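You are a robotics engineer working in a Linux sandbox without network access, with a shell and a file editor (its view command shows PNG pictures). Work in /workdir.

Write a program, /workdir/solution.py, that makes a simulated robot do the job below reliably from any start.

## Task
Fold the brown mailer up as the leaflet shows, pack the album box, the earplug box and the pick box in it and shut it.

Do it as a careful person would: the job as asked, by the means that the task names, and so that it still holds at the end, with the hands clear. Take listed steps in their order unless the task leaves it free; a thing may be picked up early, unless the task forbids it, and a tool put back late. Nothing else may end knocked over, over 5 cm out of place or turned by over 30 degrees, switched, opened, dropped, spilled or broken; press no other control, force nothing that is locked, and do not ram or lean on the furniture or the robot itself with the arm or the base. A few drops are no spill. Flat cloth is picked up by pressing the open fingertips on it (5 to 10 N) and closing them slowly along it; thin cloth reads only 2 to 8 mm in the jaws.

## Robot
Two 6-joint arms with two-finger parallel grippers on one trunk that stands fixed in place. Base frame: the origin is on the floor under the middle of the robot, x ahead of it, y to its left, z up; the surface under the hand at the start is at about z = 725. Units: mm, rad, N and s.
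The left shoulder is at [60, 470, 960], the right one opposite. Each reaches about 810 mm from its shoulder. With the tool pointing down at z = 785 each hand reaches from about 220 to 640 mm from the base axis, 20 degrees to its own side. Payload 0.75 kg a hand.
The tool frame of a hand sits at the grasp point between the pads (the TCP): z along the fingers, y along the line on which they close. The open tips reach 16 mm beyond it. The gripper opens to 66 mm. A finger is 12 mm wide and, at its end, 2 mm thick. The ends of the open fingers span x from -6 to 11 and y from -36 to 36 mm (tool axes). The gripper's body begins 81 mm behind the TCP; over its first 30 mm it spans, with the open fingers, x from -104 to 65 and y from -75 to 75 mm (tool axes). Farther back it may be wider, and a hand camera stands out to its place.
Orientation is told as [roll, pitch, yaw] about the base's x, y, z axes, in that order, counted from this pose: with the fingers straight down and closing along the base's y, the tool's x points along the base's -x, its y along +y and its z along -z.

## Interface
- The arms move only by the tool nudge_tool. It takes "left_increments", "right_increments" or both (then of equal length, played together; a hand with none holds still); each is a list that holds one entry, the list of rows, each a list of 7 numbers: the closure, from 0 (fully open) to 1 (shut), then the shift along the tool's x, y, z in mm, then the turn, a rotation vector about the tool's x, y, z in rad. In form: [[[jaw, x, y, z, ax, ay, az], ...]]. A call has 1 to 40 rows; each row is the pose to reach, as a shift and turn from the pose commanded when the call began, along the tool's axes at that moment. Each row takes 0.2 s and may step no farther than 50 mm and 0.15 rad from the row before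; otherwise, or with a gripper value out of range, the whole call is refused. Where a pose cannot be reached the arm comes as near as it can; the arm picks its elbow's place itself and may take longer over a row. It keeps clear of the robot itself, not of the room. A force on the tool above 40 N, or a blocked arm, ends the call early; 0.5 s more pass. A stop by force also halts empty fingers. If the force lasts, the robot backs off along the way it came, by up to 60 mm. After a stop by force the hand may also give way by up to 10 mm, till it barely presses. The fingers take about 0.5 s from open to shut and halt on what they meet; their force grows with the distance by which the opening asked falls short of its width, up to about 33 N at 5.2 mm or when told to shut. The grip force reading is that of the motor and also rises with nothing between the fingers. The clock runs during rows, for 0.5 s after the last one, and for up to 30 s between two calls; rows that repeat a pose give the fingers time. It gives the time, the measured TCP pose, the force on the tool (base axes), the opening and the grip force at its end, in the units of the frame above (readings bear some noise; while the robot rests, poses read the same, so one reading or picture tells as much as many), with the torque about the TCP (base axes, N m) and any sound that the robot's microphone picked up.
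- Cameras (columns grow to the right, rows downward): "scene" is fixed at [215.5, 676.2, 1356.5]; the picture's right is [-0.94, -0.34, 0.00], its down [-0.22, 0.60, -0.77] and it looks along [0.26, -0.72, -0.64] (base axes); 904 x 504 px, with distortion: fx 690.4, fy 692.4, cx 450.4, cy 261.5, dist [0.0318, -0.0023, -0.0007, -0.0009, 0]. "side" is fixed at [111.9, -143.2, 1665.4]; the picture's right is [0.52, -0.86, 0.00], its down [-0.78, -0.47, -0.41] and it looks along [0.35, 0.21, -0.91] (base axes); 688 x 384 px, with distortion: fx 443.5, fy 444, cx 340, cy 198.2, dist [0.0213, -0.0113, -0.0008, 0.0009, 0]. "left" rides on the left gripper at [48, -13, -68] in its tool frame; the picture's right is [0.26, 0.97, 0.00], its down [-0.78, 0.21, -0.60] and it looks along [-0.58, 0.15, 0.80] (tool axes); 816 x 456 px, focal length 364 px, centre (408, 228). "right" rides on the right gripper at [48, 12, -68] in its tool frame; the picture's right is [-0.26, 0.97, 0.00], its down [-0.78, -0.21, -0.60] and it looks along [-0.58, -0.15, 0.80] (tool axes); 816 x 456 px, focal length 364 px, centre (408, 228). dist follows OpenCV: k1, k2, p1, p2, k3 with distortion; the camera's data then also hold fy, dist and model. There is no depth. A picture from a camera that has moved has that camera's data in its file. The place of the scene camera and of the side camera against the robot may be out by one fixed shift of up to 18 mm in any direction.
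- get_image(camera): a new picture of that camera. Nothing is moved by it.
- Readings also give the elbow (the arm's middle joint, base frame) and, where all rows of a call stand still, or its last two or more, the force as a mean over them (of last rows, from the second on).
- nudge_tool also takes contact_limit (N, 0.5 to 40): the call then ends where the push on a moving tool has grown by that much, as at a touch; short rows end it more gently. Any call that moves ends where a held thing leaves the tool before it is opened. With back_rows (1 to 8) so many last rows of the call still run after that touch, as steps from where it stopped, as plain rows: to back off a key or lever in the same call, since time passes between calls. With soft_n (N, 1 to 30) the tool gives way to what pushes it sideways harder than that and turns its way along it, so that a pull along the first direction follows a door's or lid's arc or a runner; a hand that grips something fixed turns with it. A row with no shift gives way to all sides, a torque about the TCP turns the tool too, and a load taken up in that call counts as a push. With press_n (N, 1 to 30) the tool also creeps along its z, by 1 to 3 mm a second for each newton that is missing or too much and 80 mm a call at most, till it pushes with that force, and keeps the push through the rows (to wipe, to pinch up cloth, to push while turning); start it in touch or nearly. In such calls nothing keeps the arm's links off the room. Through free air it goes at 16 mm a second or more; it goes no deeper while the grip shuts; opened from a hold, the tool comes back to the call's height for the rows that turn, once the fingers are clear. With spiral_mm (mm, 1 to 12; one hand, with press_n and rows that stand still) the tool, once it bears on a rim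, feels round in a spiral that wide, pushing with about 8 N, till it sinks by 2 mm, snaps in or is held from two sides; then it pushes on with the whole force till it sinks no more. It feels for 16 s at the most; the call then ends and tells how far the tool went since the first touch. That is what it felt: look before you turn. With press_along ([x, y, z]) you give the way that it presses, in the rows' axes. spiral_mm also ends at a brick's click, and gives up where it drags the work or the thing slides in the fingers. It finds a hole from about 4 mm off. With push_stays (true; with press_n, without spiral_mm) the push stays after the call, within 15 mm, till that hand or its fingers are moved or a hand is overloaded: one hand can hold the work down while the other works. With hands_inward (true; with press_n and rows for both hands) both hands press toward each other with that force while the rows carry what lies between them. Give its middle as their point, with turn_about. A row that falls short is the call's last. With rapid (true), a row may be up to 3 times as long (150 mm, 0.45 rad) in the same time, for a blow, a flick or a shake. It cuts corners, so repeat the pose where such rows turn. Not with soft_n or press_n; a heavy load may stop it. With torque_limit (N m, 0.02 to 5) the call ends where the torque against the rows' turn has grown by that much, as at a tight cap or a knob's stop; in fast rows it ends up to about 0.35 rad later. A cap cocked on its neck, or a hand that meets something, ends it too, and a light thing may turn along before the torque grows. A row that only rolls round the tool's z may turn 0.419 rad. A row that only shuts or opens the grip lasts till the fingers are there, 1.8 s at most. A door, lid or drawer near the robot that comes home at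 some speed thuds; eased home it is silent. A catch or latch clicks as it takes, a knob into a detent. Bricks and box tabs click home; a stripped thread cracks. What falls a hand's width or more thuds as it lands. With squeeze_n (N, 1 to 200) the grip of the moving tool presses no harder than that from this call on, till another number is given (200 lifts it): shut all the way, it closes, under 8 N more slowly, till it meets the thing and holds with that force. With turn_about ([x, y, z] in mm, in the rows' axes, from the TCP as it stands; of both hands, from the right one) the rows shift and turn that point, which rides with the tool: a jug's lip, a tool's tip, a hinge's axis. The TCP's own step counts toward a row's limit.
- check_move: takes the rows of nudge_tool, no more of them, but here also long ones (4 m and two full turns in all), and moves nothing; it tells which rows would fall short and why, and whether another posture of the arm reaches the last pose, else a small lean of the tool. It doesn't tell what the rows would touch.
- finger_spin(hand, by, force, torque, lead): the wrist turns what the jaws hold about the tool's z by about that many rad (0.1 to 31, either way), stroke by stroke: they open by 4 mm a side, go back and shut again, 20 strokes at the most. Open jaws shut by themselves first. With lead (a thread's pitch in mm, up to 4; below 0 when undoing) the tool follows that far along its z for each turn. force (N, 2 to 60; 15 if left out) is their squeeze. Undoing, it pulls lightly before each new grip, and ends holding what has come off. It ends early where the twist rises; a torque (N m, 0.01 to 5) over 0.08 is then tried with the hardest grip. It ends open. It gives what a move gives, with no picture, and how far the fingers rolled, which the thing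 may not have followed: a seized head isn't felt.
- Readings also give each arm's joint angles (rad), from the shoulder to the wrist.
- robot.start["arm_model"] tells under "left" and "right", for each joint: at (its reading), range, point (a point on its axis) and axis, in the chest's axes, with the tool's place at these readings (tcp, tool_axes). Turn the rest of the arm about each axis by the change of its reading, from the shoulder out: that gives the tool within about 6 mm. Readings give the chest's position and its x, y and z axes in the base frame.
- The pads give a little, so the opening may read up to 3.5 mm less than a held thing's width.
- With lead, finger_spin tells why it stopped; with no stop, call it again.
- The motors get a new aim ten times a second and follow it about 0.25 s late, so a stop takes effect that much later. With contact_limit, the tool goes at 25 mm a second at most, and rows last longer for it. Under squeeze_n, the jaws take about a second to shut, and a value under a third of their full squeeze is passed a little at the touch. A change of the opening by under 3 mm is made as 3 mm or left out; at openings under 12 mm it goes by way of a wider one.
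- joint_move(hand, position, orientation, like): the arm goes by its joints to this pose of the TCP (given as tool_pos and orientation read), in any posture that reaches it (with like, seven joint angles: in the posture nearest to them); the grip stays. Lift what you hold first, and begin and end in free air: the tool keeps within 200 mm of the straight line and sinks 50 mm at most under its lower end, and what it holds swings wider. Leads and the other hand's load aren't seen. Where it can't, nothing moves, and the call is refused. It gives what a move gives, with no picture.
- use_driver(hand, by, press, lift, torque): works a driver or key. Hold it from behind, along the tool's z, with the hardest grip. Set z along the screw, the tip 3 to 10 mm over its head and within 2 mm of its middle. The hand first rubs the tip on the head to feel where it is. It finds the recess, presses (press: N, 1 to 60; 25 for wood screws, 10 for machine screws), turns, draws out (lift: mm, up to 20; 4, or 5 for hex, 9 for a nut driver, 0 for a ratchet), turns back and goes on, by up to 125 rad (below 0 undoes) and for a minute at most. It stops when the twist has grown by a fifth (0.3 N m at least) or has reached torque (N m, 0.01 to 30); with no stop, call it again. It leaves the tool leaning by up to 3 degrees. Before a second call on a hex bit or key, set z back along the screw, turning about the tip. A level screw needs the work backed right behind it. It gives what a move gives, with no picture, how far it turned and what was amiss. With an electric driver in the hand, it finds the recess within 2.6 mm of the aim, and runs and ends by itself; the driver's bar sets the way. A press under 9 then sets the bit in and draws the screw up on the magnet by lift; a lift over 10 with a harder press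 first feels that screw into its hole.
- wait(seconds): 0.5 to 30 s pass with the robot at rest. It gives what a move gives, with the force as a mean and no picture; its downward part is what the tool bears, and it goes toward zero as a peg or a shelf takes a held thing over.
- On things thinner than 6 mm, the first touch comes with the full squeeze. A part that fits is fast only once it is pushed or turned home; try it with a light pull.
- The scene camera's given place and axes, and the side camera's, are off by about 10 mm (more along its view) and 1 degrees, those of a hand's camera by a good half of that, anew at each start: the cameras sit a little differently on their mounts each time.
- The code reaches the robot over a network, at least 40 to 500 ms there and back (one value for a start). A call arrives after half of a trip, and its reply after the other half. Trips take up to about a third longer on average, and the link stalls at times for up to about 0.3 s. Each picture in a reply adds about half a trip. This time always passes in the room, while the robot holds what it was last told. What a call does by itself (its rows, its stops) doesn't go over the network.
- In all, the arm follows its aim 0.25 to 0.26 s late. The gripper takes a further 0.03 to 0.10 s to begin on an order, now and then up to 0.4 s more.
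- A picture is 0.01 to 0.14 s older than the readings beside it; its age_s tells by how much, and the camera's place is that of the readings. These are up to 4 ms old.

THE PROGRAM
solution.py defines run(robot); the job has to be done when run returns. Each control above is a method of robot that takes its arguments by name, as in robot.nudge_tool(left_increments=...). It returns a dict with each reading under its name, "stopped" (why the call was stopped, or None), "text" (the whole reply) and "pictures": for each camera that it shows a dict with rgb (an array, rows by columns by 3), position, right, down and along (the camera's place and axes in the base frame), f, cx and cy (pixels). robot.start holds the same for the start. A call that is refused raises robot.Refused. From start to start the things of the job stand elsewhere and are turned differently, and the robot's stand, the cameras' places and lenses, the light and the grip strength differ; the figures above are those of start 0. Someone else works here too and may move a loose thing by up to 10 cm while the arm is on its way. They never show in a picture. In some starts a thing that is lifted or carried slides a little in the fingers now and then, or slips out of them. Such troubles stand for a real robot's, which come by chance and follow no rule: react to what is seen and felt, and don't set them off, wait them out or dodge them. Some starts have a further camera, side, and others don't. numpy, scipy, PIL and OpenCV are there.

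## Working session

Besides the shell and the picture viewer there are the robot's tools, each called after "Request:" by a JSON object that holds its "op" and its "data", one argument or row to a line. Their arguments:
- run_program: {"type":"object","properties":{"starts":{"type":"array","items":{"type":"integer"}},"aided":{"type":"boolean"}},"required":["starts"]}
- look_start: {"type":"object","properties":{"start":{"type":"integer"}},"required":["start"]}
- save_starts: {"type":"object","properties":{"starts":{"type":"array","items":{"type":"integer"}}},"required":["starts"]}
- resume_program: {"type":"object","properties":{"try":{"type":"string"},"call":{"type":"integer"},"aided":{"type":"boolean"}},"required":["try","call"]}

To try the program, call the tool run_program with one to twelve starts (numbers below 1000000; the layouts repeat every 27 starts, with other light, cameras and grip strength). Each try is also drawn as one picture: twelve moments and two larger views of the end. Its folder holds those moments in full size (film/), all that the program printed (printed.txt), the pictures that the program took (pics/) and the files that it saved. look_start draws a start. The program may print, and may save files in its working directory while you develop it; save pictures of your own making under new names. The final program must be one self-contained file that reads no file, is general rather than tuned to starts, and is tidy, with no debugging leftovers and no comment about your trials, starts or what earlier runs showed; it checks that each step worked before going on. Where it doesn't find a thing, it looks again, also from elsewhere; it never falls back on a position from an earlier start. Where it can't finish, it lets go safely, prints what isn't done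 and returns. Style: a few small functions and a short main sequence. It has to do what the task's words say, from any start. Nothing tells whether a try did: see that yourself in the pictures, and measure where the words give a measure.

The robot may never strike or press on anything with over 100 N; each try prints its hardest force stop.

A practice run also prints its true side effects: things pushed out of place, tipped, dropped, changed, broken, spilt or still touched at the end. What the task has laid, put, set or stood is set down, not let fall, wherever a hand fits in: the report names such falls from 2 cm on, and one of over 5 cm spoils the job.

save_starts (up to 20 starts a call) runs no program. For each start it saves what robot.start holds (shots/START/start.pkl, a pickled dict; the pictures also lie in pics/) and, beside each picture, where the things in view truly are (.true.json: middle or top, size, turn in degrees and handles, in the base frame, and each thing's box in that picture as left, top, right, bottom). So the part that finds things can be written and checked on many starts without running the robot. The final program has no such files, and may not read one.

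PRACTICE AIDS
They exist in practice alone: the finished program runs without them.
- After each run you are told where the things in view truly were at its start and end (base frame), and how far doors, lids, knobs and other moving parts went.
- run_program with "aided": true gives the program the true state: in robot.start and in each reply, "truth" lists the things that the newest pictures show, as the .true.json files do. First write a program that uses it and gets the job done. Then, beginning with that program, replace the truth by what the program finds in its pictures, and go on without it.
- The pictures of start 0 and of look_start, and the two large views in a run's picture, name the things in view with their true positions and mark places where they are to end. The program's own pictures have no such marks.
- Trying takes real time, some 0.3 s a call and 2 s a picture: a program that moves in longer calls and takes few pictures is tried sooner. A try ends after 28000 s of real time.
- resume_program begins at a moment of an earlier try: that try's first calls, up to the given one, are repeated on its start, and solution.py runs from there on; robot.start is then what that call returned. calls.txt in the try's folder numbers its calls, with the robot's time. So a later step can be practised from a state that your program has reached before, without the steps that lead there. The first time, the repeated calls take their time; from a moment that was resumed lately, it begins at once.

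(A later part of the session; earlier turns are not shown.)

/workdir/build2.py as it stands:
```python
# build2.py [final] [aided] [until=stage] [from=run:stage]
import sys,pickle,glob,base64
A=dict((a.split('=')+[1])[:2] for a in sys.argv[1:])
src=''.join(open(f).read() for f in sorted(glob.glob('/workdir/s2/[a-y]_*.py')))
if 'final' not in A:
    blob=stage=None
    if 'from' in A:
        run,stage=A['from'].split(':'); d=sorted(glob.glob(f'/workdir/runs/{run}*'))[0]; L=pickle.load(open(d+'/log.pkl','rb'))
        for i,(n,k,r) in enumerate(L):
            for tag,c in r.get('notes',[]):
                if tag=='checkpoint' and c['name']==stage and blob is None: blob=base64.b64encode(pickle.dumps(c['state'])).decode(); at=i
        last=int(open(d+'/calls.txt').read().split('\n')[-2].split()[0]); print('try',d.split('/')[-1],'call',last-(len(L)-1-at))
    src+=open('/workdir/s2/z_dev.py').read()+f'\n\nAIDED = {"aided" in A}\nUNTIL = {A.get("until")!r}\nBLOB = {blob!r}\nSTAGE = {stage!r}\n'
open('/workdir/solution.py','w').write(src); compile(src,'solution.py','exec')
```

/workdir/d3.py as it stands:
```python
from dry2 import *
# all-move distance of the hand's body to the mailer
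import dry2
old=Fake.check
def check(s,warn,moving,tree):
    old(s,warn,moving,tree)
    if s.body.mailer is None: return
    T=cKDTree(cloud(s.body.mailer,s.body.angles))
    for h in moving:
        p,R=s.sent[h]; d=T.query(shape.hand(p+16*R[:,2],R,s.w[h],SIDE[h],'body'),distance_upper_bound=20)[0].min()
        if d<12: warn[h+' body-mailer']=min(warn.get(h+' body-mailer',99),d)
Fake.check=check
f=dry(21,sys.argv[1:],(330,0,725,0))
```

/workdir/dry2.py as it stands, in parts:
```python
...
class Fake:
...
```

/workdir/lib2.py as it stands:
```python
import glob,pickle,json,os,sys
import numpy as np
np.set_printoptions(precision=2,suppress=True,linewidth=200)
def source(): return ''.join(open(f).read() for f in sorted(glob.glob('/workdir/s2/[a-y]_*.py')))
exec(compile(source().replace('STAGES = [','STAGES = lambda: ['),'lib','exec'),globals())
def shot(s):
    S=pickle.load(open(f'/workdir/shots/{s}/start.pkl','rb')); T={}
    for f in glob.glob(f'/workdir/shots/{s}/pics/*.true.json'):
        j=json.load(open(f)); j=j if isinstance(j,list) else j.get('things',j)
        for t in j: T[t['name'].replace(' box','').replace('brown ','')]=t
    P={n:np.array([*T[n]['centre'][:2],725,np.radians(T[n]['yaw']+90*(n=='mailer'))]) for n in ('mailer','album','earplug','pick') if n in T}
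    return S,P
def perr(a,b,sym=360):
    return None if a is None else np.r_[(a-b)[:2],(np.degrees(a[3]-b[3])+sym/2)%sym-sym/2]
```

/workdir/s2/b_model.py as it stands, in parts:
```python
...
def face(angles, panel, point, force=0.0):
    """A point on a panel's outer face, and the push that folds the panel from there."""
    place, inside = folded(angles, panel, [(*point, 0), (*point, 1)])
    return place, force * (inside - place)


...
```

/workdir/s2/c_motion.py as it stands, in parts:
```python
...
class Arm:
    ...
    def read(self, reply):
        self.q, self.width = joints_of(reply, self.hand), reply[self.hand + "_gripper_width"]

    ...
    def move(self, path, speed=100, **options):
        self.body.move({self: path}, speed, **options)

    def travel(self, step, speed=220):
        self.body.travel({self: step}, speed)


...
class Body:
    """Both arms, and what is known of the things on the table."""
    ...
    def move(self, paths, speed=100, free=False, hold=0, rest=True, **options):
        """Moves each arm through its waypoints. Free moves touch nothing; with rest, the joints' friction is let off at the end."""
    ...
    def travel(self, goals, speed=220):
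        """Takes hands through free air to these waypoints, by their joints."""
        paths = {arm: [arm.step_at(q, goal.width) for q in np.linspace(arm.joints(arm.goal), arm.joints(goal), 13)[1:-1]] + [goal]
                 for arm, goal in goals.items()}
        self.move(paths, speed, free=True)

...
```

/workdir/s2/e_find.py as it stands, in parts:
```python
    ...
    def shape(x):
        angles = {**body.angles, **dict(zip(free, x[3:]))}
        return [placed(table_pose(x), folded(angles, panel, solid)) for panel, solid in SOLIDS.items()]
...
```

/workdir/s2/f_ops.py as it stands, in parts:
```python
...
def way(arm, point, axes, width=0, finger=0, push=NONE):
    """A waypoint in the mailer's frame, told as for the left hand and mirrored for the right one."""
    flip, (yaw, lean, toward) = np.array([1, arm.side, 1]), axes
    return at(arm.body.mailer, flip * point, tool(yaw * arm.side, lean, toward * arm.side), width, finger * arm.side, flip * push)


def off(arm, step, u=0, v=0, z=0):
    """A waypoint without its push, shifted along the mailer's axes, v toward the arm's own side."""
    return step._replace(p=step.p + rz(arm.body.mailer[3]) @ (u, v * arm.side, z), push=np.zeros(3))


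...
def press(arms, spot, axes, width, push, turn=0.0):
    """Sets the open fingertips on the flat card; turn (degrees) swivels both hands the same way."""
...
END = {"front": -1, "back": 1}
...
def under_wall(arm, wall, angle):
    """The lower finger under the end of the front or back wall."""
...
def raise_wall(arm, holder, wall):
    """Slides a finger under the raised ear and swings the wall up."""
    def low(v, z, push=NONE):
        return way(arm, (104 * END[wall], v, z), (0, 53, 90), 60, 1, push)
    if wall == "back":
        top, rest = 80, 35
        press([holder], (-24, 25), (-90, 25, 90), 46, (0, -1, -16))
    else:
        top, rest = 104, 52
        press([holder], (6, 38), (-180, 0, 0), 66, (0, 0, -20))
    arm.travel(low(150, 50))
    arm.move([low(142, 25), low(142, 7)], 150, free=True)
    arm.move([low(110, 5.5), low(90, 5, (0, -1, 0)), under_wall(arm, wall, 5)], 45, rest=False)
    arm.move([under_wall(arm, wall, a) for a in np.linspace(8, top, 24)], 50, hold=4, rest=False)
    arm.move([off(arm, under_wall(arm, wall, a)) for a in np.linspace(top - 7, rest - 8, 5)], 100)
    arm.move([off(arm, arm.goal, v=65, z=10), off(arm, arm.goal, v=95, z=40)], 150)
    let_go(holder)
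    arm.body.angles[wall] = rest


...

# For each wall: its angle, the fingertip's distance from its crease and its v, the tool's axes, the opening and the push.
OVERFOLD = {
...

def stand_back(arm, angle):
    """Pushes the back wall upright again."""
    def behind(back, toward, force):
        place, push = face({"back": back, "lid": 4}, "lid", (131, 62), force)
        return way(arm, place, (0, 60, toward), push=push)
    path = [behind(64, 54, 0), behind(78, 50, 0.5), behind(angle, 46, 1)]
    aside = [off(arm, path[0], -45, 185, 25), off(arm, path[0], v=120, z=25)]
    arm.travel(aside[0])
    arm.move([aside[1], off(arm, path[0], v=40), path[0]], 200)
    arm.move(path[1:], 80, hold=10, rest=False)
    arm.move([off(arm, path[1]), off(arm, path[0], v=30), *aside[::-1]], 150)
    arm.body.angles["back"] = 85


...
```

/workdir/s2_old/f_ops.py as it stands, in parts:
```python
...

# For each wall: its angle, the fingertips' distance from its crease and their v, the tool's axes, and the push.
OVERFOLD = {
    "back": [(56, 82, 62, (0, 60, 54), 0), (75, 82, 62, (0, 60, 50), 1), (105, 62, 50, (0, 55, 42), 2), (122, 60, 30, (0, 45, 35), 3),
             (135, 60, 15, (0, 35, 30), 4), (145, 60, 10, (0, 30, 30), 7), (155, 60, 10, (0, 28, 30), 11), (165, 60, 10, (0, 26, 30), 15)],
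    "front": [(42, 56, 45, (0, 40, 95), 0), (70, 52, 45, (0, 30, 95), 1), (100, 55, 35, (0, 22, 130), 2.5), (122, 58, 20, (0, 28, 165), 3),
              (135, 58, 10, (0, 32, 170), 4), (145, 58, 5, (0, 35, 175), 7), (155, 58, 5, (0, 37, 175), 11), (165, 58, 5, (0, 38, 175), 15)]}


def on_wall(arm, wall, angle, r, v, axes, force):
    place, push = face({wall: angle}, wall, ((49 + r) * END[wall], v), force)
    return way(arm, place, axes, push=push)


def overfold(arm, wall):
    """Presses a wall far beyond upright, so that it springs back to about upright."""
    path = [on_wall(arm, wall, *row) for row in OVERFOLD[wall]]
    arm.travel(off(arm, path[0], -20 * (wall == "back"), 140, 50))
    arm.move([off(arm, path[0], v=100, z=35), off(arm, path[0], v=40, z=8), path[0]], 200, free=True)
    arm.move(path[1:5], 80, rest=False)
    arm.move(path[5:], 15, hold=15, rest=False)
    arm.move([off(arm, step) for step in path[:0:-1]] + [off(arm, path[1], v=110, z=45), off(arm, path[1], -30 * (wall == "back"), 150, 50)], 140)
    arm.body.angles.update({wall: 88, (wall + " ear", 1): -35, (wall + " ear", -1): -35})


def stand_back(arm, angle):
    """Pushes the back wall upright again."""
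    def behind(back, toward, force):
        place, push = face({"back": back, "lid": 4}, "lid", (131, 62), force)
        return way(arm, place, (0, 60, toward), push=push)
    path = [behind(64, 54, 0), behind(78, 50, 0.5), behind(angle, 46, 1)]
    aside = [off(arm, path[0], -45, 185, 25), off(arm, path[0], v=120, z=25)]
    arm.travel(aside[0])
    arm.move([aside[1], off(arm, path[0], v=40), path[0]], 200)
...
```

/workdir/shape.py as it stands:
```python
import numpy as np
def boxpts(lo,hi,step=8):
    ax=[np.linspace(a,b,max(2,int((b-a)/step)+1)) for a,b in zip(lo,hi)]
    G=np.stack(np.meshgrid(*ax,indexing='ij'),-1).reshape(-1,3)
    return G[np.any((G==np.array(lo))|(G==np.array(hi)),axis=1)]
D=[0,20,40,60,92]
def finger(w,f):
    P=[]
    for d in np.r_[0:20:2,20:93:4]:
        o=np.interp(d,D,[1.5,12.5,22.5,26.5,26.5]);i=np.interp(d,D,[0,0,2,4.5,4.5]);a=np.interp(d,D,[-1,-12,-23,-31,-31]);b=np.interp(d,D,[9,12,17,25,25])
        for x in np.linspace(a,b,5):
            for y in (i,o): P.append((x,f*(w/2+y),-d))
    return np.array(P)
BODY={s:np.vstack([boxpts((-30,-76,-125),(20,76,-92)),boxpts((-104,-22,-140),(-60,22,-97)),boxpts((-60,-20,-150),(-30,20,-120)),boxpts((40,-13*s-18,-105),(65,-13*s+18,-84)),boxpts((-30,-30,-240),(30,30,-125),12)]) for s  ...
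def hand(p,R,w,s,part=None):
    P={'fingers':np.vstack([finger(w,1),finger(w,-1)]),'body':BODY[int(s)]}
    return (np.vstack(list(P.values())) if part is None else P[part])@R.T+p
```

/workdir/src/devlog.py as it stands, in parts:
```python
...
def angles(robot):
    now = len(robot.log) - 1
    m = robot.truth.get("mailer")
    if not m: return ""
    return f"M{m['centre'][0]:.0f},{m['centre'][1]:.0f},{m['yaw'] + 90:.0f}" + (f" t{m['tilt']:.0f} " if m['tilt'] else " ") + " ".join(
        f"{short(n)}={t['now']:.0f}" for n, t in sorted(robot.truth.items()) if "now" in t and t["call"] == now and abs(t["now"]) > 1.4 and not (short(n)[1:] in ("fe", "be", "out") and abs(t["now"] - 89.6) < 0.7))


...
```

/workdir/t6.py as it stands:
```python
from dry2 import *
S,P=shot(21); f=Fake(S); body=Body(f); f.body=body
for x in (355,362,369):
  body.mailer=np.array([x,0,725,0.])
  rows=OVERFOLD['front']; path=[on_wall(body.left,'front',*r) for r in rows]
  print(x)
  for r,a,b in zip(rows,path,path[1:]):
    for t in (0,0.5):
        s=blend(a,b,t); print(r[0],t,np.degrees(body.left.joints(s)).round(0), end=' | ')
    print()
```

```bash
cd /workdir; python3 - <<'E'
import re
p='s2/f_ops.py'; s=open(p).read()
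a=s.index('# For each wall: its angle'); b=s.index('def stand_back')
s=s[:a]+'''# For each wall: its angle, the fingertips' distance from its crease and their v, the tool's axes, and the push.
OVERFOLD = {
    "back": [(57, 82, 64, (0, 60, 61), 0), (75, 82, 64, (0, 60, 57), 1), (105, 62, 50, (0, 55, 46), 2), (122, 60, 30, (0, 45, 35), 3),
             (135, 60, 15, (0, 35, 30), 4), (145, 60, 10, (0, 30, 30), 7), (155, 60, 10, (0, 28, 30), 11), (165, 60, 10, (0, 26, 30), 15)],
    "front": [(24, 72, 10, (180, 6, 180), 0), (40, 63, 10, (180, 9, 180), 1), (60, 59, 10, (180, 13, 180), 1.5),
              (80, 58, 10, (180, 16, 180), 2), (100, 58, 10, (180, 18, 180), 2.5), (122, 59, 10, (180, 20, 180), 3),
              (135, 59, 10, (180, 22, 180), 4), (145, 59, 10, (180, 24, 180), 7), (155, 59, 10, (180, 26, 180), 11), (165, 59, 10, (180, 27, 180), 15)]}


def on_wall(arm, wall, angle, r, v, axes, force):
    place, push = face({wall: angle}, wall, ((49 + r) * END[wall], v), force)
    return way(arm, place, axes, push=push)


def overfold(arm, wall):
    """Presses a wall far beyond upright, so that it springs back to about upright."""
    path = [on_wall(arm, wall, *row) for row in OVERFOLD[wall]]
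    if wall == "back":
        way_in = [off(arm, path[0], *shift) for shift in ((-20, 140, 50), (0, 100, 35), (0, 50, 8))]
        way_out = [off(arm, path[1], *shift) for shift in ((0, 110, 45), (-30, 150, 50))]
    else:
        way_in = [off(arm, path[0], *shift) for shift in ((0, 60, 110), (0, 0, 60))]
        way_out = [off(arm, path[2], *shift) for shift in ((-5, 10, 45), (-5, 120, 80))]
    arm.travel(way_in[0])
    arm.move([*way_in[1:], path[0]], 200, free=True)
    arm.move(path[1:-3], 80, rest=False)
    arm.move(path[-3:], 15, hold=15, rest=False)
    arm.move([off(arm, step) for step in path[:1 if wall == "front" else 0:-1]] + way_out, 140)
    arm.body.angles.update({wall: 88, (wall + " ear", 1): -25, (wall + " ear", -1): -25})


'''+s[b:]
s=s.replace('press([holder], (6, 38), (-180, 0, 0), 66, (0, 0, -20))','press([holder], (6, 46), (-180, 0, 0), 62, (0, 0, -20))')
open(p,'w').write(s)
E
python3 t6.py | head -11; python3 d3.py lift_back raise_lid lift_front stand_walls 2>&1 | tail -20
```

```text
355
24 0 [-72.  41.  85.   7.  52. 104.] | 24 0.5 [-71.  41.  85.   9.  52. 103.] | 
40 0 [-71.  41.  84.  11.  53. 103.] | 40 0.5 [-71.  40.  84.  13.  53. 102.] | 
60 0 [-71.  40.  84.  15.  53. 101.] | 60 0.5 [-70.  40.  83.  17.  53. 100.] | 
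80 0 [-70.  40.  83.  19.  53. 100.] | 80 0.5 [-69.  40.  82.  20.  53. 100.] | 
100 0 [-68.  41.  81.  21.  53. 100.] | 100 0.5 [-67.  42.  80.  22.  52. 100.] | 
122 0 [-67.  43.  80.  24.  52. 100.] | 122 0.5 [-66.  44.  79.  25.  51.  99.] | 
135 0 [-66.  44.  79.  26.  50.  98.] | 135 0.5 [-66.  45.  79.  28.  50.  97.] | 
145 0 [-66.  46.  79.  30.  49.  95.] | 145 0.5 [-66.  46.  79.  31.  48.  94.] | 
155 0 [-66.  47.  79.  33.  48.  92.] | 155 0.5 [-66.  48.  79.  34.  47.  92.] | 
362
lift_back 74; raise_lid 50; lift_front 81; stand_walls 69; 
time 281 calls 81
!! hands lift_front/raise_wall#59:12 lift_front/raise_wall#61:13
!! left body-mailer stand_walls/overfold#69:4 stand_walls/overfold#70:0 stand_walls/overfold#71:0 stand_walls/overfold#72:0
!! left platform stand_walls/overfold#75:7 stand_walls/overfold#76:9 stand_walls/overfold#78:11
```

```bash
cd /workdir; python3 - <<'E'
p='s2/f_ops.py'; s=open(p).read()
a=s.index('    "front": [(24, 72'); b=s.index('def on_wall')
s=s[:a]+'''    "front": [(31, 73, 10, (180, 2, 180), 0), (44, 63, 10, (180, 6, 180), 1), (62, 59, 10, (180, 10, 180), 1.5),
              (80, 58, 10, (180, 14, 180), 2), (100, 58, 10, (180, 17, 180), 2.5), (122, 59, 10, (180, 20, 180), 3),
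              (135, 59, 10, (180, 22, 180), 4), (145, 59, 10, (180, 24, 180), 7), (155, 59, 10, (180, 26, 180), 11), (165, 59, 10, (180, 27, 180), 15)]}


'''+s[b:]
open(p,'w').write(s)
E
cat > t7.py <<'E'
from dry2 import *
S,P=shot(21); f=Fake(S); body=Body(f); f.body=body
body.mailer=np.array([362,0,725,0.]); L,R=body.arms
for hold in [((6,46,3),(-180,0,0),62),((14,46,3),(-180,0,0),62),((6,52,3),(-180,3,90),50),((6,56,3),(-180,0,0),44)]:
  h=way(R,*hold); H=shape.hand(h.p,h.R,h.width,-1)
  for a in (80,90,97,104):
    s=under_wall(L,'front',a); X=shape.hand(s.p,s.R,s.width,1); d,i=cKDTree(H).query(X); j=d.argmin()
    print(hold,a,round(d.min()),((X[j]-s.p)@s.R).round(),((H[i[j]]-h.p)@h.R).round())
E
python3 t7.py;python3 d3.py lift_back raise_lid lift_front stand_walls 2>&1 | tail -20
```

```text
((6, 46, 3), (-180, 0, 0), 62) 80 18 [  9. -31.   0.] [-13. -76. -92.]
((6, 46, 3), (-180, 0, 0), 62) 90 24 [  9. -33.  -2.] [  3. -76. -92.]
((6, 46, 3), (-180, 0, 0), 62) 97 29 [ 10. -34.  -4.] [ 12. -76. -92.]
((6, 46, 3), (-180, 0, 0), 62) 104 29 [ 10. -36.  -8.] [ 20. -76. -92.]
((14, 46, 3), (-180, 0, 0), 62) 80 18 [  9. -31.   0.] [-22. -76. -92.]
((14, 46, 3), (-180, 0, 0), 62) 90 24 [  9. -33.  -2.] [ -5. -76. -92.]
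((14, 46, 3), (-180, 0, 0), 62) 97 29 [ 10. -34.  -4.] [  3. -76. -92.]
((14, 46, 3), (-180, 0, 0), 62) 104 29 [ 10. -36.  -8.] [ 12. -76. -92.]
((6, 52, 3), (-180, 3, 90), 50) 80 29 [  9. -31.   0.] [-13. -76. -92.]
((6, 52, 3), (-180, 3, 90), 50) 90 35 [  9. -32.   0.] [  3. -76. -92.]
((6, 52, 3), (-180, 3, 90), 50) 97 40 [  9. -33.  -2.] [ 12. -76. -92.]
((6, 52, 3), (-180, 3, 90), 50) 104 40 [ 10. -35.  -6.] [ 20. -76. -92.]
((6, 56, 3), (-180, 0, 0), 44) 80 26 [  9. -31.   0.] [-13. -76. -92.]
((6, 56, 3), (-180, 0, 0), 44) 90 32 [  9. -32.   0.] [  3. -76. -92.]
((6, 56, 3), (-180, 0, 0), 44) 97 37 [  9. -32.  -0.] [ 12. -76. -92.]
((6, 56, 3), (-180, 0, 0), 44) 104 37 [ 10. -34.  -4.] [ 20. -76. -92.]
lift_back 74; raise_lid 50; lift_front 81; stand_walls 69; 
time 281 calls 81
!! hands lift_front/raise_wall#59:12 lift_front/raise_wall#61:13
!! left body-mailer stand_walls/overfold#69:4 stand_walls/overfold#70:0 stand_walls/overfold#71:0 stand_walls/overfold#72:0
!! left platform stand_walls/overfold#76:15 stand_walls/overfold#78:15
```

```bash
cd /workdir; sed -i 's/press(\[holder\], (6, 46), (-180, 0, 0), 62, (0, 0, -20))/press([holder], (6, 53), (-180, 0, 0), 48, (0, 0, -20))/' s2/f_ops.py; python3 dry2.py 2>&1 | tail -30; python3 build2.py until=roll_right
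```

```text
lift_back 91; raise_lid 51; lift_front 81; stand_walls 69; fold_ears 123; roll_right 74; bend_lid 40; roll_left 74; pack 136; fold_wings 111; fold_tuck 50; shut 32; 
time 938 calls 273
!! hands lift_front/raise_wall#65:18 lift_front/raise_wall#67:19 roll_right/roll_side#137:20 roll_left/roll_side#172:20 shut/tuck_in#271:14
!! left platform stand_walls/overfold#82:15 stand_walls/overfold#84:15 shut/tuck_in#270:11
!! right leaflet pack/pick_up#182:1 pack/pick_up#183:-15 pack/pick_up#184:0 pack/pick_up#185:9
!! left leaflet pack/pick_up#197:8
!! left travel-mailer pack/set_down#200:3
lift_back 91; 
time 97 calls 31
```

```bash
cd /workdir; python3 build2.py
```

```text
(no output)
```

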